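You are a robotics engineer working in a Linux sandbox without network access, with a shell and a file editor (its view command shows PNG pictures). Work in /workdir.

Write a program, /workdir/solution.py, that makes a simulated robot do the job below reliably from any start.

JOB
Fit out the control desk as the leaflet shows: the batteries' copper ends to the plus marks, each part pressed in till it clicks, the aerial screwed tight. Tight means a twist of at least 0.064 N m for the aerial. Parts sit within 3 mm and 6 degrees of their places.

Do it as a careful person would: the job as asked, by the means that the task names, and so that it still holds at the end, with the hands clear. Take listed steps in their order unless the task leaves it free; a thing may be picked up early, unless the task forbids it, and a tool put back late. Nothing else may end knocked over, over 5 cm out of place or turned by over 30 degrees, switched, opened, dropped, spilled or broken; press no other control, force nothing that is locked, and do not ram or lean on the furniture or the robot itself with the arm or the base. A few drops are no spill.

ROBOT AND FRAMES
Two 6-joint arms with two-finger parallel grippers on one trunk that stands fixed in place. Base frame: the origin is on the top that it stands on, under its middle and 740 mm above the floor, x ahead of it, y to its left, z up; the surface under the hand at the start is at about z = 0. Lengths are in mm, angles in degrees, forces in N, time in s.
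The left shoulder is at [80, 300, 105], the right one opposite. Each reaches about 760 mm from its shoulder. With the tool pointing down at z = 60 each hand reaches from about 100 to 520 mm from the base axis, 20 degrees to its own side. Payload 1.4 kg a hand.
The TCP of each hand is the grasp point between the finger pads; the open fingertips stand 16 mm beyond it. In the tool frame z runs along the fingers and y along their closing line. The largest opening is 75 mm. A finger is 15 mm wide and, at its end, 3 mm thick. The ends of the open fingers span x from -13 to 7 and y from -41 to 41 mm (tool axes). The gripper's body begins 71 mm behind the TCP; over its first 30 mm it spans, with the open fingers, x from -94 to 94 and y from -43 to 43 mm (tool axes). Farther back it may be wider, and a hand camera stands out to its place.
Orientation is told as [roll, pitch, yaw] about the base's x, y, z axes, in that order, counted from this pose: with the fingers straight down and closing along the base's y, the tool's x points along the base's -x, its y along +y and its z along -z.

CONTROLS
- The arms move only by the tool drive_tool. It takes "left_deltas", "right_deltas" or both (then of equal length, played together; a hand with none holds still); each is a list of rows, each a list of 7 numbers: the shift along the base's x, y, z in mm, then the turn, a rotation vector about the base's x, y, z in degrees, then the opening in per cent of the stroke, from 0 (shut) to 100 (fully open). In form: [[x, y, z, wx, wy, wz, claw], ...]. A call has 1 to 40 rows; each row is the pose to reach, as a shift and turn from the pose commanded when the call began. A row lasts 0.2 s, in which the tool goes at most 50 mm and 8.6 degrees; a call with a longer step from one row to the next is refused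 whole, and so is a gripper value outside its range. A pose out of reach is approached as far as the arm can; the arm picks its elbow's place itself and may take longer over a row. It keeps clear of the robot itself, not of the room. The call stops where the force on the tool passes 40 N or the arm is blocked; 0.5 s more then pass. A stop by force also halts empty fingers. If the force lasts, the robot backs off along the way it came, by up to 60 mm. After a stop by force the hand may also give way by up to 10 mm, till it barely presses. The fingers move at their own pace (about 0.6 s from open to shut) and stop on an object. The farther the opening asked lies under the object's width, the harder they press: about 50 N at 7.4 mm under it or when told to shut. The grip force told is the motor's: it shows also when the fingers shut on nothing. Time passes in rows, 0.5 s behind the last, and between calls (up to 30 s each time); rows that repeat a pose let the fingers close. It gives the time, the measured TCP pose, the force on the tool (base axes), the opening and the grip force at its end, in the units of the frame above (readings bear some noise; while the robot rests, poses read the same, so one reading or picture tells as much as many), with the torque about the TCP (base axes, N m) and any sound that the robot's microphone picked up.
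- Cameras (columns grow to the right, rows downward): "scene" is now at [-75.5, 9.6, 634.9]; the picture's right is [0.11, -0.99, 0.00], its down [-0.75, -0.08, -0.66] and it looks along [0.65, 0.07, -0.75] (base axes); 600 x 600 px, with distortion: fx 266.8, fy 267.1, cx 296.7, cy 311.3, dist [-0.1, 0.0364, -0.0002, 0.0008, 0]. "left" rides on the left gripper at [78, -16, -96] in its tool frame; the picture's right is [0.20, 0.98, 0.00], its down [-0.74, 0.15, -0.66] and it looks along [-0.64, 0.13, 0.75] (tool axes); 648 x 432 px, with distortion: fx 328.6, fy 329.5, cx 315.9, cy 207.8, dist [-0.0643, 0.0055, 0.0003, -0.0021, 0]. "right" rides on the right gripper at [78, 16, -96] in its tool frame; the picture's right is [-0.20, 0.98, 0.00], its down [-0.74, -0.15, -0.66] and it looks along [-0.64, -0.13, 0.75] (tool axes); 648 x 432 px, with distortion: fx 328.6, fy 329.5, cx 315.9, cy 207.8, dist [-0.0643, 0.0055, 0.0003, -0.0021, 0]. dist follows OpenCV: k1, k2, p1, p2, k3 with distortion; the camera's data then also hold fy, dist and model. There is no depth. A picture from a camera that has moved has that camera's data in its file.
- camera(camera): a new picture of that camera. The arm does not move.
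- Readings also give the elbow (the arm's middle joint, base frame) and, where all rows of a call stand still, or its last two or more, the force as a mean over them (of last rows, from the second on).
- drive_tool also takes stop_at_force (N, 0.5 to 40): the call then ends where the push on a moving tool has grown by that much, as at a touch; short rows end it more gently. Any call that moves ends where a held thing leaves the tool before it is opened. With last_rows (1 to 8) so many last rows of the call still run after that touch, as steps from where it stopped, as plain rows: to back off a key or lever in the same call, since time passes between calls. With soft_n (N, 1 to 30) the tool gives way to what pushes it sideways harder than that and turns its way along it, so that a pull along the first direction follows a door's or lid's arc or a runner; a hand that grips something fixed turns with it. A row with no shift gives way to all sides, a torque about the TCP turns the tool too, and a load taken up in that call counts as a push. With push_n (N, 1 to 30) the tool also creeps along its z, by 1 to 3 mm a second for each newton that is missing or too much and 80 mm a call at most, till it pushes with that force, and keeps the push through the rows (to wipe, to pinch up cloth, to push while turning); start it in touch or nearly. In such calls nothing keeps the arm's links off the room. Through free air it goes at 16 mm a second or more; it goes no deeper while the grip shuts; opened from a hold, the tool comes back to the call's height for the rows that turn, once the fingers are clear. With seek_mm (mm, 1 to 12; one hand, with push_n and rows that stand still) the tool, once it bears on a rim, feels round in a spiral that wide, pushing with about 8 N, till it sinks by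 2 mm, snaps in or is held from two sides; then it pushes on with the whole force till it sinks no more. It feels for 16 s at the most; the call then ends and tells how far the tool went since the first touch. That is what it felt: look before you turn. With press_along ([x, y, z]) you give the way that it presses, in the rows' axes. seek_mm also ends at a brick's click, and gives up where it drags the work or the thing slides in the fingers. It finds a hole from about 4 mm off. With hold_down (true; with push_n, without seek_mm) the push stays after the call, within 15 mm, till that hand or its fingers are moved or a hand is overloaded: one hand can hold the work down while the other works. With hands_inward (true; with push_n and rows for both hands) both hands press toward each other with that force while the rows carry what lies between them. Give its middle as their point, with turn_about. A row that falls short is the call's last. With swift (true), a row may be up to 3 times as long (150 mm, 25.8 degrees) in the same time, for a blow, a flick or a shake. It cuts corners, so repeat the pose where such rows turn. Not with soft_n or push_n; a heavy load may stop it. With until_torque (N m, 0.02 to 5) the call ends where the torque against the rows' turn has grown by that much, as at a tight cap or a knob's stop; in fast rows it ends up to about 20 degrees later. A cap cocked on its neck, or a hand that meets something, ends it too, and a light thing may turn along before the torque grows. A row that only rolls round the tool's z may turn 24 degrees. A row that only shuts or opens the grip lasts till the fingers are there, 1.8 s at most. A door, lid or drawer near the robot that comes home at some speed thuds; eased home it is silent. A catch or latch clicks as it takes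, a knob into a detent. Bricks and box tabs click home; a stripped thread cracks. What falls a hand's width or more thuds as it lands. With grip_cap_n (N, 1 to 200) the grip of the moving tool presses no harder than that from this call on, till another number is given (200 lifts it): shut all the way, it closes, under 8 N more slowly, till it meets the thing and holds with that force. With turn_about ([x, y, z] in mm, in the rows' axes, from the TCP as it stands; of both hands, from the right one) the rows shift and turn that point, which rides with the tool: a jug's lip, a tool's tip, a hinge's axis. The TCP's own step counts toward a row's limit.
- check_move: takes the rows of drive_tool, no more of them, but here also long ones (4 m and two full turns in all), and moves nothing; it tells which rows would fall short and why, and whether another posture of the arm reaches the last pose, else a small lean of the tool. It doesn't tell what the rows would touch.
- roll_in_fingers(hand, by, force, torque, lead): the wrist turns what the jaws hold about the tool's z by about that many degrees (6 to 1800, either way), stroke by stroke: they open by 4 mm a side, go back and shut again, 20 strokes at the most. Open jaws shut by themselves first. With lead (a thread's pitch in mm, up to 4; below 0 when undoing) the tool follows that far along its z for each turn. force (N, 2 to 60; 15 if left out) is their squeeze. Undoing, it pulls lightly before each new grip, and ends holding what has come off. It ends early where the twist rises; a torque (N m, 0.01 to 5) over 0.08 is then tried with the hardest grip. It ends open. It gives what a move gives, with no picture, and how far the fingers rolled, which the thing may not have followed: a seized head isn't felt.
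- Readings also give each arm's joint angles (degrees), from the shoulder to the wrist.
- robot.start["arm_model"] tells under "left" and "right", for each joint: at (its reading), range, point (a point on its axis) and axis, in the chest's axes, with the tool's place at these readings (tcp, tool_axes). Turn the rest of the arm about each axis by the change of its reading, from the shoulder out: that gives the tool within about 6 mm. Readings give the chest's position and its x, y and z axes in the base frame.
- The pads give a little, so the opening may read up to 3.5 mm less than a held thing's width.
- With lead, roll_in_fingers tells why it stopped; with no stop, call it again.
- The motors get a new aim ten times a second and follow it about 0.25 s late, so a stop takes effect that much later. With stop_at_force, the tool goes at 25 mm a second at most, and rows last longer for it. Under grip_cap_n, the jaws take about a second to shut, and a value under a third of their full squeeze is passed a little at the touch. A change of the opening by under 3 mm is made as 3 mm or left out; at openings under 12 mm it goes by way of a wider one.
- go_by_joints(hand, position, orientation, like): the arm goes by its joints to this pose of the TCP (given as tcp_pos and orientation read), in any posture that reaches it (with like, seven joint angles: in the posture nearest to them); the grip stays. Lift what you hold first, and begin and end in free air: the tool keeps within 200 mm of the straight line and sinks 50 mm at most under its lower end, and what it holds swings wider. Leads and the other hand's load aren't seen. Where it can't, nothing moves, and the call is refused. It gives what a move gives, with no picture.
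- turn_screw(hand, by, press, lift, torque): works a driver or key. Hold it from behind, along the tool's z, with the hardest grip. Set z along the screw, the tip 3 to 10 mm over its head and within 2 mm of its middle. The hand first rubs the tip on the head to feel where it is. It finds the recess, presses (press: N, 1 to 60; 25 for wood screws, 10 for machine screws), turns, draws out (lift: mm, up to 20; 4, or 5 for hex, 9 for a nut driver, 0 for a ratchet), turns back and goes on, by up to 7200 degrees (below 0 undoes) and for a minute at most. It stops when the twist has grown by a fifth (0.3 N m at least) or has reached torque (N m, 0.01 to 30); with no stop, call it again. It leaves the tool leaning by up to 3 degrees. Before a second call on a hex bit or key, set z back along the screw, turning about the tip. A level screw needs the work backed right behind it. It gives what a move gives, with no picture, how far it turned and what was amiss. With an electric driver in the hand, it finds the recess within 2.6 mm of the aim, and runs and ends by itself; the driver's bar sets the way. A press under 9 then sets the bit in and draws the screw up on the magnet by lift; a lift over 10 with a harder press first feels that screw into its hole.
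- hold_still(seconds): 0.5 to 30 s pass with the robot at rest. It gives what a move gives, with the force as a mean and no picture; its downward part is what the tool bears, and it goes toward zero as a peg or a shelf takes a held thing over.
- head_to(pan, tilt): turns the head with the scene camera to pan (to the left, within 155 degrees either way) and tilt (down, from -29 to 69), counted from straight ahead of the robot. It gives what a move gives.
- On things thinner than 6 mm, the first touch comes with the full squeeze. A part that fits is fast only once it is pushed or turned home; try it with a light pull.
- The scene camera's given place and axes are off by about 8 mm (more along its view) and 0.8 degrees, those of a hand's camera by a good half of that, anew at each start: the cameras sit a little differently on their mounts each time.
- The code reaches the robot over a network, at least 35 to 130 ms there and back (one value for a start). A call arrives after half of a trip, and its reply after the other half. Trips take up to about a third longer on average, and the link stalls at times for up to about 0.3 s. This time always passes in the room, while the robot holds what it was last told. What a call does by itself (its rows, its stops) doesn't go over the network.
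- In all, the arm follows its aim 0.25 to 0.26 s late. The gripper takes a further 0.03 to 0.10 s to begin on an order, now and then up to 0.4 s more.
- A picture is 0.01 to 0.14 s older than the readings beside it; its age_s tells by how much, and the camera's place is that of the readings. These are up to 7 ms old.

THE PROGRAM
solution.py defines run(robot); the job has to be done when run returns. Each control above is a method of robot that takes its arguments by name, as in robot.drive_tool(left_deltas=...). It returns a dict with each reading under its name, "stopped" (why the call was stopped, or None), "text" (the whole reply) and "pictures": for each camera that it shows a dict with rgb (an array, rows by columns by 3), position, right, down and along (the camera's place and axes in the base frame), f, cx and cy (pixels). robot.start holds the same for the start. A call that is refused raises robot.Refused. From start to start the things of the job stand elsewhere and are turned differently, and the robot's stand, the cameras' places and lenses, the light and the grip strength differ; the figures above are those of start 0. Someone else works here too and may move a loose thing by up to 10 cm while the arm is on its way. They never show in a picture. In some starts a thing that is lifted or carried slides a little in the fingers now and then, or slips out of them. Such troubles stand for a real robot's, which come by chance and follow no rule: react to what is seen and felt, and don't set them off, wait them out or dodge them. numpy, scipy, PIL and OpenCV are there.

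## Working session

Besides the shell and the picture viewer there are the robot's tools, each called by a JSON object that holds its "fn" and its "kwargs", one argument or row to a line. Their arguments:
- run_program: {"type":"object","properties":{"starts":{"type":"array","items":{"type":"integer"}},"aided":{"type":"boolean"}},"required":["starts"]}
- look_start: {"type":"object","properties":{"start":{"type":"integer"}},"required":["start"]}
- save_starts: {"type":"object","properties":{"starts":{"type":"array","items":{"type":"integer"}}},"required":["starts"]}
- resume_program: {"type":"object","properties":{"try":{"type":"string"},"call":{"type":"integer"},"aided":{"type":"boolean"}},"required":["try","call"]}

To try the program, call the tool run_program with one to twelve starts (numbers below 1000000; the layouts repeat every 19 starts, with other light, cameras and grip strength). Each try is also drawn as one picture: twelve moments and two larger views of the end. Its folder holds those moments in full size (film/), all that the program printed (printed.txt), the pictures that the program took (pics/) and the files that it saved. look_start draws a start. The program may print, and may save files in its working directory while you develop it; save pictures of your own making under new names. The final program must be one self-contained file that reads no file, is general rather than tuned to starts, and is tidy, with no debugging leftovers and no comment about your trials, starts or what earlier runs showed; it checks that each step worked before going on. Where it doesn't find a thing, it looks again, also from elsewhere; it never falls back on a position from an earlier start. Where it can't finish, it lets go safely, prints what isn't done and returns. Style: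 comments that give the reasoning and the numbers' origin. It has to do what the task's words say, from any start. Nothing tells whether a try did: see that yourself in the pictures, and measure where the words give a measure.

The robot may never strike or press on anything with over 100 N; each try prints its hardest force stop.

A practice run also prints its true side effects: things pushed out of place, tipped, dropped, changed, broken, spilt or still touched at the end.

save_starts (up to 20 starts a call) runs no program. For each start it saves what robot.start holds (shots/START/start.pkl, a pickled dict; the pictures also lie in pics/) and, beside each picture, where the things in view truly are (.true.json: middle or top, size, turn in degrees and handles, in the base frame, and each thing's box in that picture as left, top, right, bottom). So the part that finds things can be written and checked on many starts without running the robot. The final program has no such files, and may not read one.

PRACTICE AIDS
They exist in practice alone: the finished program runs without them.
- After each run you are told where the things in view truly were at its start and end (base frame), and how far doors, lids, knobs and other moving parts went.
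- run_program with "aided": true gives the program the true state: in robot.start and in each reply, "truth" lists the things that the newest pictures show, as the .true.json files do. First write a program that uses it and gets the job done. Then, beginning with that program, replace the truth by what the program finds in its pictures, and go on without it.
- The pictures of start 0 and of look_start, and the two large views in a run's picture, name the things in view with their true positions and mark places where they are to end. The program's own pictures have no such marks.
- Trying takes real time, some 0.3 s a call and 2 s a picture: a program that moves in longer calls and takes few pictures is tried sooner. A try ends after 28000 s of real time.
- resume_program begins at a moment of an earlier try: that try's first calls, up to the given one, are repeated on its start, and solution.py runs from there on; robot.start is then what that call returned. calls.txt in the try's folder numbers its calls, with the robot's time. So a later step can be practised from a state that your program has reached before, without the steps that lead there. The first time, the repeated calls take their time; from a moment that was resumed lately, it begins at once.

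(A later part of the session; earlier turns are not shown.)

```bash
cd /workdir && ls && wc -l src/* dev/*.py && cat dev/exp5.py && cat dev/devtools.py && cat dev/build.py
```

```text
dev
pics
runs
shots
solution.py
src
start0
v
   154 src/10_geometry.py
   138 src/20_shapes.py
    31 src/25_colours.py
   210 src/30_vision.py
    77 src/40_hand.py
   152 src/45_desk.py
    56 src/46_room.py
   126 src/47_parts.py
   171 src/48_finding.py
    74 src/50_space.py
   115 src/55_arm.py
   144 src/60_bench.py
   163 src/65_planning.py
   118 src/70_surveying.py
   184 src/75_handling.py
    44 dev/ba0.py
    82 dev/ba1.py
    89 dev/base0.py
    11 dev/build.py
    49 dev/data.py
    29 dev/devtools.py
    70 dev/exp1.py
    40 dev/exp2.py
    26 dev/exp3.py
    17 dev/exp4.py
    22 dev/exp5.py
    19 dev/fg.py
    70 dev/fg2.py
     1 dev/flag.py
    18 dev/kc.py
    19 dev/kc2.py
    27 dev/kin0.py
     7 dev/layouts.py
  1913 dev/lib.py
    25 dev/mock.py
    12 dev/mont.py
    28 dev/plan_view.py
    82 dev/shapefit.py
     4 dev/t1.py
    26 dev/t10.py
    16 dev/t11.py
    25 dev/t12.py
    40 dev/t13.py
    26 dev/t14.py
    36 dev/t15.py
    16 dev/t16.py
    19 dev/t17.py
     7 dev/t2.py
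    10 dev/t3.py
    24 dev/t4.py
    27 dev/t5.py
    13 dev/t6.py
    64 dev/t7.py
    41 dev/t8.py
    16 dev/t9.py
  5023 total
def dump(b,tag):
    keep(tag,board=b.board,leaflet=b.leaflet,cal=b.calibration.state,plus=b.plus,things=[(t.kind.name,t.pose,t.score,t.range) for t in b.things],filled=[s.filled for s in b.seats])
def run(robot):
    import traceback
    robot=Spy(robot);t0=_time.process_time();S=Fitter(robot);b=S.bench
    for arm in S.arms: S.calibrate(arm)
    S.survey(KINDS,14);b.surveyed=True;dump(b,'survey');keep('arms',mounts=[a.mount for a in S.arms],bal=[a.balance for a in S.arms])
    for seat in b.seats[:-1]:
        for n in range(4):
            if seat.filled: break
            try:
                if b.wanting(seat.kind,SURE): S.survey([seat.kind],4)
                p=best_plan(b,S.arms,seat)
                if p is None: log('NO PLAN',seat.kind.name);break
                log('PLAN',seat.kind.name,p.thing.place,p.arm.hand,p.hold,p.cost,p.stopover is not None)
                S.take(p)
                S.press_in(p.arm,seat) if p.stopover is None else S.set_down(p.arm,p.stopover)
            except Setback as e:
                log('SETBACK',e);print(e)
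                for a in S.arms:
                    if a.load is not None: print('stop');return
    print('t',robot.t,'cpu %.0f'%(_time.process_time()-t0),'pics',robot.pics,[s.filled for s in b.seats])
import pickle as _pickle, time as _time, json as _json
np.set_printoptions(precision=1, suppress=True, linewidth=220)
_LOG = open("dev.txt", "w")
def log(*a):
    print(*[round(float(x), 2) if isinstance(x, (float, np.floating)) else x for x in a], file=_LOG); _LOG.flush()
_KEEP = open("keep.pkl", "wb")
def keep(tag, **k):
    """dumps records; Views are stored without their pixels (pics/ has them, in order)"""
    def slim(v):
        if isinstance(v, View):
            return dict(n=v.picture.get("n"), cam=v.picture.get("cam"), pose=v.pose, balance=v.balance)
        return v
    _pickle.dump((tag, {a: slim(b) for a, b in k.items()}), _KEEP); _KEEP.flush()
class Spy:
    def __init__(s, robot):
        s.r = robot; s.start = robot.start; s.Refused = robot.Refused; s.n = 0; s.pics = 0; s.truth = list(robot.start.get("truth", [])); s.t = 0
    def __getattr__(s, name):
        def call(**k):
            r = getattr(s.r, name)(**k); s.n += 1
            if "truth" in r: s.truth = r["truth"]
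            if name == "camera":
                s.pics += 1; r["pictures"][k["camera"]].update(n=s.pics, cam=k["camera"]); log(f"  #{s.n} pic {s.pics} {k['camera']}"); return r
            h = k.get("hand") or ("left" if "left_deltas" in k else "right" if "right_deltas" in k else s.__dict__.get("h", "left")); s.h = h
            extra = [l for l in r["text"].split("\n") if not l.startswith(("left_", "right_", "time", "chest", "head", "left joints", "right joints")) and l.strip()]
            s.t = r.get("time", s.t)
            log(f"  #{s.n} {name[:5]} {h[0]}", *[f"{len(b)}r {np.round(b[-1], 1)}" if "deltas" in a else f"{a}={b}" for a, b in k.items() if a != "hand"], "t", r.get("time"),
                *[np.array(r[h + "_" + a]) for a in ("tcp_pos", "orientation", "wrist_force", "gripper_width")] if "time" in r else [], *(["!!"] + extra if extra else []))
            return r
        return call
"""build.py [--final] [extra files]: concatenates src/*.py (+ extras) into solution.py; without args writes dev/lib.py only"""
import sys,glob,re
args=sys.argv[1:]
final='--final' in args
src=''.join(open(f).read() for f in sorted(glob.glob('/workdir/src/*.py')))
open('/workdir/dev/lib.py','w').write(src)
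if final:
    src=''.join(l for l in src.splitlines(True) if '#DEV' not in l)
    open('/workdir/solution.py','w').write(src)
elif args:
    open('/workdir/solution.py','w').write(src+'\n\n'+open('/workdir/dev/devtools.py').read()+''.join('\n\n'+open(f).read() for f in args if f!='-'))
```

```bash
cd /workdir && cat src/10_geometry.py src/20_shapes.py src/47_parts.py
```

```text
import itertools
from functools import cached_property

import cv2
import numpy as np
from scipy.spatial import ConvexHull
from scipy.spatial.transform import Rotation

cv2.setNumThreads(1)

# ---------------------------------------------------------------------------
# Poses (4 x 4 matrices, mm and degrees; most helpers take stacks of them)
# ---------------------------------------------------------------------------

UP = np.array([0.0, 0.0, 1.0])


def shift(x=0.0, y=0.0, z=0.0):
    x, y, z = np.broadcast_arrays(x, y, z)
    pose = np.tile(np.eye(4), x.shape + (1, 1))
    pose[..., :3, 3] = np.stack([x, y, z], -1)
    return pose


def _turn(angle, i, j):
    angle = np.radians(np.asarray(angle, float))
    pose = np.tile(np.eye(4), angle.shape + (1, 1))
    pose[..., i, i] = pose[..., j, j] = np.cos(angle)
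    pose[..., j, i] = np.sin(angle)
    pose[..., i, j] = -np.sin(angle)
    return pose


def rot_x(angle):
    return _turn(angle, 1, 2)


def rot_y(angle):
    return _turn(angle, 2, 0)


def rot_z(angle):
    return _turn(angle, 0, 1)


def inverse(pose):
    out = np.zeros_like(pose)
    out[..., :3, :3] = np.swapaxes(pose[..., :3, :3], -1, -2)
    out[..., :3, 3] = -np.einsum("...ij,...j->...i", out[..., :3, :3], pose[..., :3, 3])
    out[..., 3, 3] = 1.0
    return out


def apply(pose, points):
    """Points (n, 3) carried by a pose, or by each pose of a stack."""
    return np.asarray(points, float) @ np.swapaxes(pose[..., :3, :3], -1, -2) + pose[..., None, :3, 3]


def nudged(pose, step):
    """The pose shifted by step[:3] and turned about its own origin by the rotation vector step[3:]."""
    out = pose.copy()
    out[:3, :3] = Rotation.from_rotvec(step[3:], degrees=True).as_matrix() @ pose[:3, :3]
    out[:3, 3] += step[:3]
    return out


def gap(start, end):
    """The step that nudges start onto end."""
    turn = Rotation.from_matrix(end[:3, :3] @ start[:3, :3].T).as_rotvec(degrees=True)
    return np.r_[end[:3, 3] - start[:3, 3], turn]


def apart(a, b):
    """Distance and angle between two poses."""
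    step = gap(a, b)
    return norm(step[:3]), norm(step[3:])


def norm(vectors):
    return np.sqrt(np.einsum("...i,...i", vectors, vectors))


def unit(vectors):
    return vectors / (norm(vectors)[..., None] + 1e-12)


def heading(vector):
    return np.degrees(np.arctan2(vector[1], vector[0]))


def angle_between(a, b):
    return np.degrees(np.arccos(np.clip(np.sum(unit(a) * unit(b), -1), -1, 1)))


def grid(*axes):
    """All combinations of the given values, one array an axis."""
    return [a.ravel() for a in np.meshgrid(*axes, indexing="ij")]


# ---------------------------------------------------------------------------
# Arm kinematics. The lengths are those of robot.start["arm_model"]. The joints
# are counted alike for both arms: base yaw, shoulder, elbow, wrist pitch, wrist
# yaw, roll, with all but the elbow at zero when the tool points straight ahead.
# ---------------------------------------------------------------------------

SIDE = {"left": 1, "right": -1}
BASE = {hand: np.array([60.0, 300.0 * side, 0.0]) for hand, side in SIDE.items()}
SHOULDER = (20.0, 105.0)
UPPER_ARM = 264.0
FOREARM = (245.0, 60.0)
WRIST = 74.0
TOOL_OFFSET = (44.0, 0.0, 166.3)  # the TCP lies 44 mm beside the roll axis
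JOINT_MIN = np.array([-148.0, -88.0, 2.0, -88.0, -88.0, -118.0])
JOINT_MAX = np.array([148.0, 118.0, 175.0, 88.0, 88.0, 118.0])
TOOL_DOWN = rot_y(180)  # the tool's axes at orientation [0, 0, 0]


def link_frames(hand, q):
    """Frames at the shoulder, the elbow, the two wrist joints and the TCP."""
    q = np.moveaxis(np.asarray(q, float), -1, 0)
    shoulder = shift(*BASE[hand]) @ rot_z(q[0]) @ shift(SHOULDER[0], 0, SHOULDER[1]) @ rot_y(q[1])
    elbow = shoulder @ shift(z=UPPER_ARM) @ rot_y(q[2] - 90)
    pitch = elbow @ shift(FOREARM[0], 0, FOREARM[1]) @ rot_y(q[3])
    yaw = pitch @ shift(WRIST) @ rot_z(q[4])
    return shoulder, elbow, pitch, yaw, yaw @ rot_x(q[5]) @ rot_y(90) @ shift(*TOOL_OFFSET)


def forward(hand, q):
    return link_frames(hand, q)[-1]


def solve(hand, pose):
    """Joint angles (elbow up) for a tool pose; NaN where the arm is too short."""
    wrist = pose[..., :3, 3] - pose[..., :3, :3] @ TOOL_OFFSET - BASE[hand]
    swing = np.degrees(np.arctan2(wrist[..., 1], wrist[..., 0]))
    local = rot_z(-swing) @ pose @ rot_y(-90)
    yaw = np.degrees(np.arcsin(np.clip(local[..., 1, 0], -1, 1)))
    pitch = np.degrees(np.arctan2(-local[..., 2, 0], local[..., 0, 0]))
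    rest = rot_z(-yaw) @ rot_y(-pitch) @ local
    roll = np.degrees(np.arctan2(rest[..., 2, 1], rest[..., 1, 1]))
    out = norm(wrist[..., :2]) - WRIST * np.cos(np.radians(pitch)) - SHOULDER[0]
    high = wrist[..., 2] + WRIST * np.sin(np.radians(pitch)) - SHOULDER[1]
    span = np.hypot(out, high)
    cosine = (UPPER_ARM**2 + span**2 - np.hypot(*FOREARM) ** 2) / (2 * UPPER_ARM * span)
    lean = np.pi / 2 - np.arctan2(high, out) - np.arccos(np.where(abs(cosine) <= 1, cosine, np.nan))
    slope = np.degrees(np.arctan2(FOREARM[1], FOREARM[0])
                       - np.arctan2(high - UPPER_ARM * np.cos(lean), out - UPPER_ARM * np.sin(lean)))
    lean = np.degrees(lean)
    return np.stack([swing, lean, slope - lean + 90, pitch - slope, yaw, roll], -1)


def joint_room(q):
    """Degrees left to the nearest joint stop; negative where the pose can't be reached."""
    return np.nan_to_num(np.minimum(q - JOINT_MIN, JOINT_MAX - q).min(-1), nan=-99.0)


# ---------------------------------------------------------------------------
# Shapes: everything that is looked for is a union of convex, one-coloured solids
# ---------------------------------------------------------------------------


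class Solid:
    """The convex hull of some corners, with points sampled along its edges."""

    def __init__(self, corners, colour, spacing=2.0):
        self.corners, self.colour = np.array(corners, float), colour
        hull = ConvexHull(self.corners)
        self.planes = np.unique(hull.equations.round(5), axis=0)
        samples = []
        for face, neighbours in enumerate(hull.neighbors):
            for opposite, other in enumerate(neighbours):
                normals = hull.equations[[face, other], :3]
                if other > face and normals[0] @ normals[1] < 0.9999:
                    a, b = self.corners[np.delete(hull.simplices[face], opposite)]
                    count = max(1, round(norm(b - a) / spacing))
                    samples += [(a + (b - a) * (k + 0.5) / count, unit(b - a), *normals) for k in range(count)]
        self.samples = np.array(samples)  # point, direction, the two faces' normals

    def crossing(self, origins, directions, skin):
        """Where each ray enters and leaves the solid, grown by skin (enters > leaves: a miss)."""
        height = origins @ self.planes[:, :3].T + self.planes[:, 3] - skin
        rate = directions @ self.planes[:, :3].T
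        at = -height / np.where(abs(rate) < 1e-9, 1e-9, rate)
        inward = rate <= -1e-9
        return np.where(inward, at, -np.inf).max(1), np.where(inward, np.inf, at).min(1)


def block(x, y, z, colour):
    return Solid(list(itertools.product(x, y, z)), colour)


def lathed(profile, colour, centre=(0.0, 0.0), sides=24):
    """A convex solid turned about a vertical axis from (height, radius) pairs."""
    angles = np.arange(sides) * 2 * np.pi / sides
    return Solid([(centre[0] + r * np.cos(a), centre[1] + r * np.sin(a), z) for z, r in profile for a in angles], colour)


def hidden_by(solids, pose, points, eye, skin):
    """Which points the solids hide from the eye."""
    back = inverse(pose)
    points, eye = apply(back, points), apply(back, [eye])
    hidden = np.zeros(len(points), bool)
    for solid in solids:
        enters, leaves = solid.crossing(points, eye - points, skin)
        hidden |= (enters < leaves) & (leaves > 0) & (enters < 1)
    return hidden


class Edges:
    """Edge points of a model, in its own frame, as seen from one place.

    outward points from the side that has the named colour to the side that hasn't.
    """

    def __init__(self, points, along, outward, colours):
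        self.points, self.along, self.outward = points, along, outward
        self.colours = np.broadcast_to(colours, len(points))

    def __getitem__(self, chosen):
        return Edges(self.points[chosen], self.along[chosen], self.outward[chosen], self.colours[chosen])

    @staticmethod
    def joined(parts):
        return Edges(*[np.concatenate([getattr(p, name) for p in parts])
                       for name in ("points", "along", "outward", "colours")])

    @staticmethod
    def line(a, b, outward, colour, spacing, margin=0.0):
        a, b = np.array(a, float), np.array(b, float)
        a, b = a + unit(b - a) * margin, b - unit(b - a) * margin
        count = max(1, round(norm(b - a) / spacing))
        points = a + np.outer((np.arange(count) + 0.5) / count, b - a)
        return Edges(points, np.tile(unit(b - a), (count, 1)), np.tile(np.array(outward, float), (count, 1)), colour)

    @staticmethod
    def rectangle(centre, half, colour, spacing, margin=1.5):
        corners = np.array(centre) + np.array([[-1, -1, 0], [1, -1, 0], [1, 1, 0], [-1, 1, 0]]) * [*half, 0]
        return Edges.joined([Edges.line(a, b, np.cross(unit(b - a), UP), colour, spacing, margin)
                             for a, b in zip(corners, np.roll(corners, -1, 0))])

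    @staticmethod
    def circle(centre, radius, colour, count):
        outward = rot_z(np.arange(count) * 360 / count)[:, :3, 0]
        return Edges(np.array(centre) + radius * outward, np.cross(UP, outward), outward, colour)


def chamfered(x, y, z, foot, head, colour):
    """A block whose lower and upper edges are cut back by foot and head."""
    levels = ((z[0], foot), (z[0] + foot, 0), (z[1] - head, 0), (z[1], head))
    return Solid([(a, b, height) for height, cut in levels for a in (x[0] + cut, x[1] - cut) for b in (y[0] + cut, y[1] - cut)], colour)


class Shape:
    """Solids that move as one. With creases, the sharp edges inside its outline count too."""

    def __init__(self, solids, creases=False):
        self.solids, self.creases = solids, creases
        self.corners = np.concatenate([solid.corners for solid in solids])

    def edges(self, eye):
        found = []
        for solid in self.solids:
            points, along, first, second = np.swapaxes(solid.samples, 0, 1)
            facing = [np.sum(normals * (eye - points), 1) > 0 for normals in (first, second)]
            rim = facing[0] != facing[1]
            crease = facing[0] & facing[1] & (np.sum(first * second, 1) < 0.5) & self.creases
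            edges = Edges(points, along, first + second, np.where(rim, solid.colour, "any"))[rim | crease]
            for other in self.solids:
                if other is not solid:
                    # An edge doesn't show behind another solid, nor (unless shaded) before one of its own colour.
                    enters, leaves = other.crossing(edges.points, unit(eye - edges.points), -0.05)
                    blends = other.colour == solid.colour
                    if self.creases and blends:
                        edges.colours = np.where(enters < leaves, "any", edges.colours)
                    edges = edges[(enters > leaves) | (leaves < 0.3) & (self.creases or not blends)]
            found.append(edges)
        return Edges.joined(found)


def box(pose, x, y, z):
    """A box from its extents in the frame of the pose: (pose of its middle, half sizes)."""
    low, high = np.array([x, y, z], float).T
    return pose @ shift(*(low + high) / 2), (high - low) / 2


def drum(pose, radius, z):
    """A round box about the z axis of the pose: (pose of its middle, [radius, half height])."""
    return pose @ shift(z=(z[0] + z[1]) / 2), np.array([radius, (z[1] - z[0]) / 2])


def placed(pose, boxes):
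    return [(pose @ where, half) for where, half in boxes]


# ---------------------------------------------------------------------------
# The parts. Each has its own frame, with z up as it sits on the desk. Outlines were
# fitted to hand-camera pictures from several sides; they are true to about 0.2 mm.
# ---------------------------------------------------------------------------

STILL = np.eye(4)
PAD_X = -1.0  # the middle of the pads near the tips


def grasp(point, yaw, tilt, reach):
    """The tool's pose on a part, closing on point; the tips end reach beyond it."""
    return shift(*point) @ rot_z(yaw) @ rot_y(tilt) @ TOOL_DOWN @ shift(-PAD_X, 0, reach - TIP)


def grasps(points, yaws, tilts, reaches, width):
    return [(grasp(*choice), width) for choice in itertools.product(points, yaws, tilts, reaches)]


def spread_out(points, spacing):
    """Some of the points, such that none of the others is farther than spacing from one."""
    chosen, distance = [], norm(points - points.mean(0)) + spacing
    while distance.max() > spacing:
        chosen.append(points[distance.argmax()])
        distance = np.minimum(distance, norm(points - chosen[-1])) if len(chosen) > 1 else norm(points - chosen[0])
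    return np.array(chosen)


class Kind:
    """What is known of one kind of part.

    solids: the first has the colour that is looked for first. bulk: its boxes, for keeping clear.
    rests: the ways it can lie on level ground, the usual ones first.
    twins: turns that leave it the same for gripping and fitting.
    holds: (tool pose, width) of its grasps.
    """

    def __init__(self, name, count, solids, bulk, rests, twins, holds, creases=False):
        self.name, self.count, self.bulk, self.twins = name, count, bulk, np.array(twins)
        self.shape, self.colour = Shape(solids, creases), solids[0].colour
        self.mark = np.concatenate([solid.corners for solid in solids if solid.colour == self.colour])
        self.middle = (self.shape.corners.min(0) + self.shape.corners.max(0)) / 2
        self.rests = [rest @ shift(*-self.middle) for rest in rests]
        self.rests = [shift(z=-apply(rest, self.shape.corners)[:, 2].min()) @ rest for rest in self.rests]
        self.holds, self.widths = (np.array(column) for column in zip(*holds))
        self.skin = spread_out(np.concatenate([solid.samples[:, 0] for solid in solids]), 7.0)
        self.spheres = np.c_[self.skin, np.ones(len(self.skin))]
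        self.fill = [(solid.colour, spread_out(0.7 * solid.samples[:, 0] + 0.3 * solid.corners.mean(0), 5.0))
                     for solid in solids]


def lying(solid):
    return Solid(apply(rot_y(90), solid.corners), solid.colour)


ALL_ROUND = rot_z(np.arange(0, 360, 15))
SQUARE = (0, 90, 180, 270)


def either_way(*angles):
    return sorted({sign * angle for angle in angles for sign in (1, -1)}, key=abs)


BATTERY = Kind(
    "battery", 4,
    [lying(lathed([(7.9, 6.8), (23.2, 6.8), (23.7, 6.3)], "copper")), lying(lathed([(-25, 6.3), (-24.5, 6.8), (7.9, 6.8)], "dark"))],
    [drum(rot_y(90), 7, (-25, 25))], [STILL], rot_x([0, 8, -8, 16, -16]),
    grasps([(0, 0, 0)], (0, 180), either_way(0, 12, 24), (4.0,), 14.0)
    + grasps([(0, 0, 0)], (90, 270), either_way(0, 20, 40), (3.0,), 50.0))  # by its ends, out of tight places
COVER = Kind(
    "battery cover", 1,
    [block((-62, 62), (-42, 42), (6.2, 9), "slate"), block((-21.7, 21.7), (-6.5, 6.5), (9, 21.8), "slate")],
    [box(STILL, (-62, 62), (-42, 42), (0, 9)), box(STILL, (-22, 22), (-6.5, 6.5), (9, 22))], [STILL], rot_z([0, 180]),
    grasps([(0, 0, 17)], (0, 180), either_way(0, 12, 24), (4.5,), 13.0), creases=True)
COVER.rests = [STILL]  # it stands on a lip that isn't part of its outline
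RADIO = Kind(
    "radio module", 1,
    [chamfered((-21.6, 21.6), (-10.6, 10.6), (0, 34), 2.2, 0.7, "blue"), chamfered((-15, -9), (5, 15.1), (0, 33.7), 2.0, 0, "blue")],
    [box(STILL, (-21.6, 21.6), (-10.6, 10.6), (0, 34)), box(STILL, (-15, -9), (10, 15.1), (0, 34))],
    [STILL, rot_x(90), rot_y(-8.4) @ rot_x(-90), rot_y(90), rot_y(-90), rot_x(180)], [STILL],
    grasps([(0, 0, 26)], (90, 270), either_way(0, 18, 35, 45, 55), (6.0,), 43.2)
    + grasps([(0, 0, 17)], (90, 270), either_way(70, 90, 110), (5.0,), 43.2)
    + grasps([(6, 0, 26)], (0,), either_way(0, 15), (8.0,), 21.2) + grasps([(11, 0, 26)], (180,), either_way(0, 15), (8.0,), 21.2),
    creases=True)
KNOB = Kind(
    "trim knob", 1,
    [lathed([(3, 11.8), (16.6, 11.8), (19, 10.7)], "green"), lathed([(0, 13.1), (2.4, 13.1), (4, 11.8)], "green")],
    [drum(STILL, 12, (0, 19))], [STILL, rot_x(95), rot_x(180)], ALL_ROUND,
    grasps([(0, 0, 12)], (0,), either_way(0, 15, 30, 45, 55, 90), (6.0,), 23.6))
PLUG = Kind(
    "arming plug", 1,
    [lathed([(17, 7.1), (30, 7.1)], "red"), lathed([(28.5, 7.1), (30.2, 8.8), (34.1, 8.8), (36, 6.7)], "red"),
     lathed([(13, 8.6), (16, 8.6), (17.5, 7.1)], "red"), lathed([(0, 3), (1, 3.9), (13, 3.9)], "gold")],
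    [drum(STILL, 8.8, (13, 36)), drum(STILL, 4, (0, 13))], [shift(z=1), rot_x(90.5), rot_x(180)], ALL_ROUND,
    grasps([(0, 0, 32)], (0,), either_way(0, 15, 30), (8.0,), 17.6)
    + grasps([(0, 0, 32)], (0,), either_way(45, 55, 70, 90, 110), (4.5,), 17.6))
JOYSTICK = Kind(
    "joystick module", 2,
    [lathed([(44.2, 4), (46.2, 7.9), (53.5, 7.9), (56, 5.4)], "orange"), chamfered((-15.6, 15.6), (-15.6, 15.6), (0, 24.5), 1.5, 0, "dark"),
     lathed([(24.5, 11), (28.5, 8.3), (31, 3.5)], "dark")],
    [box(STILL, (-15.6, 15.6), (-15.6, 15.6), (0, 24.5)), drum(STILL, 8, (24.5, 56))], [STILL, rot_x(90)], rot_z(SQUARE),
    grasps([(0, 0, 21)], (0,), either_way(0, 15), (4.5,), 31.2)
    + grasps([(0, 0, 17)], (0,), either_way(30, 40, 50, 60, 75, 90, 110), (7.0,), 31.2))
AERIAL = Kind(
    "aerial", 1,
    [lathed([(0, 8.8), (12, 8.8)], "gold"), lathed([(12, 6.8), (28.6, 6.8), (34, 4.9)], "dark"),
     lathed([(28.6, 5), (88.5, 3.7), (91.5, 2)], "dark")],
    [drum(STILL, 9, (0, 29)), drum(STILL, 5, (29, 92))], [STILL, rot_x(86)], ALL_ROUND,
    grasps([(0, 0, 46)], (0,), (0,), (12.0,), 9.8) + grasps([(0, 0, 24)], (0,), either_way(40, 50, 70, 90), (4.0,), 13.6))
KINDS = (BATTERY, COVER, RADIO, KNOB, PLUG, JOYSTICK, AERIAL)  # in the leaflet's order


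class Seat:
    """A part's place on the desk. depth: how far above it the part meets its socket."""

    def __init__(self, kind, place, height, depth):
        self.kind, self.local, self.depth = kind, shift(*place, height), depth
        self.filled = False


def all_seats():
    return ([Seat(BATTERY, place, BAY_FLOOR + 7, 14) for place in CRADLES]
            + [Seat(COVER, BAY, -6.2, 6.2), Seat(RADIO, RADIO_POCKET, -14, 14), Seat(KNOB, TRIM_SHAFT, 2, 12),
               Seat(PLUG, KEY_HOLE, -13, 13)]
            + [Seat(JOYSTICK, place, -14, 14) for place in STICK_POCKETS] + [Seat(AERIAL, AERIAL_STUD, 3, 8)])
```

```bash
cd /workdir && cat src/25_colours.py src/30_vision.py src/40_hand.py
```

```text
# ---------------------------------------------------------------------------
# Colours, after a white balance on the desk's top. Hue is what glints and shadows
# change least, so most colours are a band of hue and a least saturation.
# ---------------------------------------------------------------------------

COLOURS = {  # middle hue, half width, saturation from which it begins to count, and counts fully
    "copper": (27, 9, 0.42, 0.58), "orange": (20, 10, 0.30, 0.48), "gold": (46, 9, 0.36, 0.48),
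    "red": (356, 13, 0.25, 0.45), "green": (135, 35, 0.18, 0.35), "blue": (222, 18, 0.36, 0.50),
    "mat": (213, 25, 0.10, 0.18)}


def neutralising(pixels):
    """The gains that make these pixels' middle colour grey."""
    logs = np.log(pixels.reshape(-1, 3) + 4.0)
    return np.exp(np.median(logs[:, 1:2] - logs, 0))


def likeness(rgb, colour):
    """0..1: how much white-balanced pixels look like one of the things' colours."""
    hsv = cv2.cvtColor(np.ascontiguousarray(rgb, np.float32).reshape(1, -1, 3), cv2.COLOR_RGB2HSV)
    hue, saturation, value = np.moveaxis(hsv.reshape(rgb.shape), -1, 0)
    if colour == "dark":
        return ramp(value, 0.52, 0.30) * ramp(saturation, 0.50, 0.30)
    if colour == "pale":
        return ramp(saturation, 0.24, 0.14) * ramp(value, 0.45, 0.6)
    if colour == "slate":  # the cover: the mat's hue at about half its saturation, or a glint
        return ramp(saturation, 0.28, 0.20) * ramp(rgb[..., 2] - rgb[..., 0], -0.03, 0.03) * ramp(value, 0.25, 0.40)
    middle, half, faint, full = COLOURS[colour]
    return ramp(abs((hue - middle + 180) % 360 - 180), half + 5, half - 2) * ramp(saturation, faint, full) * ramp(value, 0.06, 0.14)


# ---------------------------------------------------------------------------
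# Pictures, and fitting a model's edges to them
# ---------------------------------------------------------------------------


class View:
    """One picture with its lens, the camera's best known pose and what is known to block it."""

    def __init__(self, picture, pose=None, balance=(1.0, 1.0, 1.0)):
        self.picture = picture
        self.told = np.eye(4)
        self.told[:3] = np.array([picture[k] for k in ("right", "down", "along", "position")]).T
        self.told[:3, :3] = Rotation.from_matrix(self.told[:3, :3]).as_matrix()
        self.pose = self.told if pose is None else pose
        self.balance = np.array(balance, np.float32)
        self.size = np.array(picture["rgb"].shape[1::-1])
        self.focal = np.array([picture["f"], picture.get("fy", picture["f"])])
        self.centre = np.array([picture["cx"], picture["cy"]])
        self.distortion = np.array(picture.get("dist", np.zeros(5)), float)
        self.blocked = np.zeros(self.size[::-1], np.uint8)  # pixels covered by the hand
        self.blockers = []  # (solids, pose) of other things in the way
        self.likenesses = {}

    @property
    def eye(self):
        return self.pose[:3, 3]

    @cached_property
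    def rgb(self):
        """White-balanced, slightly smoothed against grain, and scaled so that the picture's light parts are 1."""
        rgb = cv2.GaussianBlur(self.picture["rgb"].astype(np.float32), (0, 0), 0.7) * self.balance
        return rgb / np.float32(np.percentile(rgb[::8, ::8].max(2), 80))

    def like(self, colour):
        if colour not in self.likenesses:
            self.likenesses[colour] = likeness(self.rgb, colour)
        return self.likenesses[colour]

    def project(self, points):
        local = (points - self.eye) @ self.pose[:3, :3]
        depth = np.maximum(local[..., 2], 1.0)
        x, y = local[..., 0] / depth, local[..., 1] / depth
        k1, k2, p1, p2, k3 = self.distortion
        r = np.minimum(x * x + y * y, 3.0)  # the polynomial only holds a little way past the corners
        radial = 1 + r * (k1 + r * (k2 + r * k3))
        return np.stack([x * radial + 2 * p1 * x * y + p2 * (r + 2 * x * x),
                         y * radial + 2 * p2 * x * y + p1 * (r + 2 * y * y)], -1) * self.focal + self.centre

    def rays(self, pixels):
        lens = np.array([[self.focal[0], 0, self.centre[0]], [0, self.focal[1], self.centre[1]], [0, 0, 1]])
        flat = cv2.undistortPoints(np.array(pixels, float).reshape(-1, 1, 2), lens, self.distortion)[:, 0]
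        return unit(np.c_[flat, np.ones(len(flat))] @ self.pose[:3, :3].T)

    def on_plane(self, pixels, z):
        """Where the pixels' rays meet the level plane at height z."""
        rays = self.rays(pixels)
        return self.eye + rays * ((z - self.eye[2]) / np.minimum(rays[:, 2], -1e-3))[:, None]

    def lookup(self, image, pixels):
        """The image's values at the nearest pixels."""
        index = np.clip(pixels + 0.5, 0, self.size - 1).astype(np.intp)
        return image[index[..., 1], index[..., 0]]

    def shows(self, pixels):
        """Which pixels lie in the picture and aren't covered by the hand."""
        return ((pixels > 3) & (pixels < self.size - 4)).all(-1) & (self.lookup(self.blocked, pixels) == 0)

    def sees(self, points):
        """Which points are in the picture with nothing known in the way."""
        shown = self.shows(self.project(points))
        for solids, where in self.blockers:
            shown[shown] = ~hidden_by(solids, where, points[shown], self.eye, 0.0)
        return shown

    def cover(self, solids, pose, margin):
        """Marks the solids' outline, grown by margin pixels, as blocked."""
        mask = np.zeros_like(self.blocked)
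        for solid in solids:
            outline = self.project(apply(pose, np.r_[solid.corners, solid.samples[::4, 0]]))
            cv2.fillConvexPoly(mask, cv2.convexHull(np.clip(outline, -2000, 2000).round().astype(np.int32)), 1)
        self.blocked |= cv2.dilate(mask, np.ones((2 * margin + 1,) * 2, np.uint8))

    def edges_of(self, model, pose):
        """The model's edges that should show here: world points, pixels, outward normals and colours."""
        edges = model.edges(apply(inverse(pose), [self.eye])[0])
        points = apply(pose, edges.points)
        pixels = self.project(points)
        along = self.project(apply(pose, edges.points + 0.1 * edges.along)) - pixels
        outward = self.project(apply(pose, edges.points + 0.1 * edges.outward)) - pixels
        normals = unit(along[:, ::-1] * [1, -1])
        normals *= np.where(np.sum(normals * outward, 1) < 0, -1, 1)[:, None]
        shown = self.sees(points)
        return points[shown], pixels[shown], normals[shown], edges.colours[shown]

    def nearest_edges(self, pixels, normals, colours, reach):
        """Along each normal, the offset in pixels to the likeliest edge within reach, and how clear it is."""
        offsets = np.arange(-reach - 2.0, reach + 2.01, 0.5)
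        line = pixels[:, None] + normals[:, None] * offsets[:, None]
        sideways = (normals[:, ::-1] * [1, -1])[:, None]
        profile = sum(cv2.remap(self.rgb, (line + k * sideways).astype(np.float32), None, cv2.INTER_LINEAR,
                                borderMode=cv2.BORDER_REPLICATE) for k in (-1.2, 0, 1.2)) / 3
        change = norm(profile[:, 5:-3] - profile[:, 3:-5])
        contrast = change / np.sqrt(profile[:, 4:-4].mean(2) + 0.05)
        offsets, rank = offsets[4:-4], np.sqrt(contrast)
        for colour in set(colours):
            chosen = colours == colour
            rank[chosen] *= edge_likeness(profile[chosen, :-8], profile[chosen, 8:], colour)
        peak = (change[:, 1:-1] >= change[:, :-2]) & (change[:, 1:-1] >= change[:, 2:])
        best = 1 + np.argmax(rank[:, 1:-1] * peak * np.exp(-0.7 * (offsets[1:-1] / reach) ** 2), 1)
        row = np.arange(len(best))
        a, b, c = change[row, best - 1], change[row, best], change[row, best + 1]
        found = offsets[best] + np.clip(0.25 * (a - c) / np.minimum(a - 2 * b + c, -1e-6), -0.25, 0.25)
        clear = ramp(rank[row, best], 0.10, 0.20) * peak[row, best - 1]
        return found, clear * self.shows(pixels + normals * found[:, None])


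def ramp(value, zero, one):
    return np.clip((value - zero) / (one - zero), 0, 1)


def edge_likeness(inside, outside, colour):
    """How well the colours on the two sides of an edge suit the rim of a thing of this colour."""
    if colour in ("any", "slate"):
        return 1.0
    if colour == "darker":
        return 0.3 + 0.7 * (outside.sum(-1) > inside.sum(-1))
    if colour == "dark":
        return 0.3 + 0.7 * (outside.max(-1) > inside.max(-1)) * ramp(inside.max(-1), 0.8, 0.45)
    own, other = likeness(inside, colour), likeness(outside, colour)
    return 0.3 + 0.7 * ramp(own - other, 0.0, 0.5)


class Fit:
    """A fitted pose, the share and the number of its edge points that were found, and its certainty."""

    def __init__(self, pose, share=0.0, count=0.0, information=None):
        self.pose, self.share, self.count, self.information = pose, share, count, information
        self.score, self.view = share, None


EDGE_NOISE = 0.8  # px; more than the scatter, as neighbouring edge points err alike


def fit(model, pose, views, spread, reaches=(6, 3, 2), prior=None):
    """Moves the model until its edges lie on the pictures' edges (robust Gauss-Newton).

    spread: how far the pose may stray from the prior (the starting pose if left out), either
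    six standard deviations (shift, turn; base axes) or an information matrix.
    """
    prior = pose if prior is None else prior
    trust = np.diag(1.0 / np.square(spread)) if np.ndim(spread) == 1 else spread
    result = Fit(pose)
    for reach in reaches:
        slopes, misses, weights = [], [], []
        for view in views:
            points, pixels, normals, colours = view.edges_of(model, pose)
            if len(points) == 0:
                continue
            found, clear = view.nearest_edges(pixels, normals, colours, reach)
            slope = np.stack([np.sum((view.project(points + 0.1 * axis) - pixels) * normals, 1) / 0.1
                              for axis in np.eye(3)], 1)
            slopes.append(np.c_[slope, np.radians(np.cross(points - pose[:3, 3], slope))])
            misses.append(found)
            weights.append(clear)
        if not slopes:
            return Fit(pose)
        slopes, misses, clear = np.concatenate(slopes), np.concatenate(misses), np.concatenate(weights)
        step, pull = np.zeros(6), trust @ gap(pose, prior)
        for scale in np.array([1.0, 0.6, 0.4, 0.25, 0.25]) * reach:
            weights = clear / (1 + ((misses - slopes @ step) / scale) ** 2) ** 2 / EDGE_NOISE**2
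            information = slopes.T @ (slopes * weights[:, None])
            step = np.linalg.solve(information + trust, slopes.T @ (weights * misses) + pull)
        pose = nudged(pose, step)
        count = np.sum(clear * ramp(abs(misses - slopes @ step), 1.2, 0.6))
        result = Fit(pose, count / len(clear), count, information)
    return result


def edge_field(view, blur):
    """At each pixel a vector across the edge there, of nearly unit length where the edge is clear."""
    grey = cv2.GaussianBlur(np.sqrt(view.rgb.mean(2)), (0, 0), blur)
    slope = np.dstack([cv2.Sobel(grey, -1, 1, 0), cv2.Sobel(grey, -1, 0, 1)])
    return slope / (norm(slope)[..., None] + 0.08 / blur)


def edge_scores(view, field, pixels, normals):
    """For stacks of edge pixels: how strongly the picture has edges there that run the same way."""
    return (np.sum(view.lookup(field, pixels) * normals, -1) ** 2 * view.shows(pixels)).sum(-1)


def match_plan(view, image, frame, extent, template, yaws):
    """Slides a template (weights as a function of x and y) over the image as seen from straight above.

    frame: the level plane that is searched; extent: the ranges of its x and y. Gives the best pose and its score.
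    """
    step = 4.0
    x, y = np.meshgrid(*[np.arange(*span, step) for span in extent], indexing="ij")
    points = apply(frame, np.c_[x.ravel(), y.ravel(), np.zeros(x.size)])
    plan = (view.lookup(image, view.project(points)) * view.sees(points)).reshape(x.shape).astype(np.float32)
    reach = np.arange(-(len(x) // 2), len(x) // 2 + 1) * step
    around = np.c_[(*grid(reach, reach), np.zeros(len(reach) ** 2))]
    found = []
    for yaw in yaws:
        weights = template(apply(rot_z(-yaw), around)[:, :2]).reshape(len(reach), -1).astype(np.float32)
        match = cv2.filter2D(plan, -1, weights / weights.clip(0).sum(), borderType=cv2.BORDER_CONSTANT)
        found.append((match.max(), x.flat[match.argmax()], y.flat[match.argmax()], yaw))
    score, x, y, yaw = max(found)
    return frame @ shift(x, y) @ rot_z(yaw), score


# ---------------------------------------------------------------------------
# The hand as its own camera sees it (tool frame; the right hand is the left's mirror image)
# ---------------------------------------------------------------------------

OPEN = 75.0
TIP = 16.0  # the fingertips lie this far beyond the TCP
FRONT = 6.4  # x of the fingers' flat side, which faces the camera

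# A finger's outline as (x, distance from its pad, z), triangulated from pictures at several openings.
FINGER_OUTER = [(FRONT, 2.7, TIP), (FRONT, 7.6, -11.9), (FRONT, 23.7, -50.4)]
FINGER_BACK = [(-4.2, 0.0, TIP), (-19.4, 0.0, -1.7), (-68.3, 3.6, -55.0)]


def nominal_mount(hand):
    """The hand camera's pose in the tool frame, as the robot reports it."""
    side = SIDE[hand]
    mount = shift(78.2, -16.3 * side, -96.5)
    axes = [[0.2029 * side, 0.9792, 0.0], [-0.7386, 0.153 * side, -0.6568], [-0.6428, 0.1331 * side, 0.7544]]
    mount[:3, :3] = Rotation.from_matrix(np.transpose(axes)).as_matrix()
    return mount


def finger_points(points, side, width):
    return (np.array(points, float) + [0, width / 2, 0]) * [1, side, 1]


class FingerOutline:
    """The open fingers' outline: it tells how the camera really sits on its mount."""

    def __init__(self, hand, width):
        lines = []
        for side in (-1, 1):
            outer, back = finger_points(FINGER_OUTER, side, width), finger_points(FINGER_BACK, side, width)
            for a, b, outward, part in ((outer[0], outer[1], [0, side, 0], 0.8), (outer[1], outer[2], [0, side, 0], 0.85),
                                        (back[0], back[1], [-1, 0, 1], 0.9), (back[1], back[2], [-1, 0, 1], 0.6)):
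                lines.append(Edges.line(a + 0.12 * (b - a), a + part * (b - a), outward, "darker", 2.0))
            tip = finger_points([(FRONT, 0, TIP)], side, width)[0]
            if side == SIDE[hand]:  # only the finger farther from the camera shows its tip's end
                lines.append(Edges.line(tip, back[0], [0, 0, 1], "darker", 1.2, 2.0))
        self.outline = Edges.joined(lines)

    def edges(self, eye):
        return self.outline


FINGER_SOLIDS = {
    side: [Solid(finger_points(corners, side, 0.0), "dark", 8.0) for corners in (
        [(FRONT, 0, TIP), (FRONT, 0, -12), *FINGER_OUTER[:2], *FINGER_BACK[:2], (-4.2, 2.7, TIP), (-28, 0, -12), (-28, 7.6, -12)],
        [(FRONT, 0, -12), (-28, 0, -12), (-28, 7.6, -12), *FINGER_OUTER[1:], (FRONT, 0, -70), (FRONT, 26, -62),
         (FRONT, 26, -70), (-70, 0, -55), (-70, 24, -55)])]
    for side in (-1, 1)}
HAND_RAIL = [block((-40, 7), (-66, 66), (-72, -59), "dark")]


def cover_hand(view, tool, width):
    for side, solids in FINGER_SOLIDS.items():
        view.cover(solids, tool @ shift(y=side * width / 2), 3)
    view.cover(HAND_RAIL, tool, 3)


def find_mount(hand, pictures):
    """The camera's true pose on the hand, from pictures with open fingers.

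    Averaging them blurs the backgrounds away and leaves the fingers sharp.
    """
    view = View(dict(pictures[0], rgb=np.mean([p["rgb"] for p in pictures], 0)), nominal_mount(hand))
    model = FingerOutline(hand, OPEN)
    # Mounts are off by some 4 mm (more along the view) and 0.5 degrees.
    across, along = np.arange(-12, 12.1, 1.2), np.arange(-18, 18.1, 3.0)
    steps = np.stack(grid(across, across, along), 1) @ view.pose[:3, :3].T
    points, _, normals, _ = view.edges_of(model, np.eye(4))
    scores = edge_scores(view, edge_field(view, 2.0), view.project(points + steps[:, None]), normals)
    fits = [fit(model, shift(*steps[k]), [view], [8, 8, 8, 0.2, 0.2, 0.2], (5, 3, 2, 2)) for k in np.argsort(-scores)[:6]]
    best = max(fits, key=lambda f: f.share)
    return inverse(best.pose) @ view.pose, best.share
```

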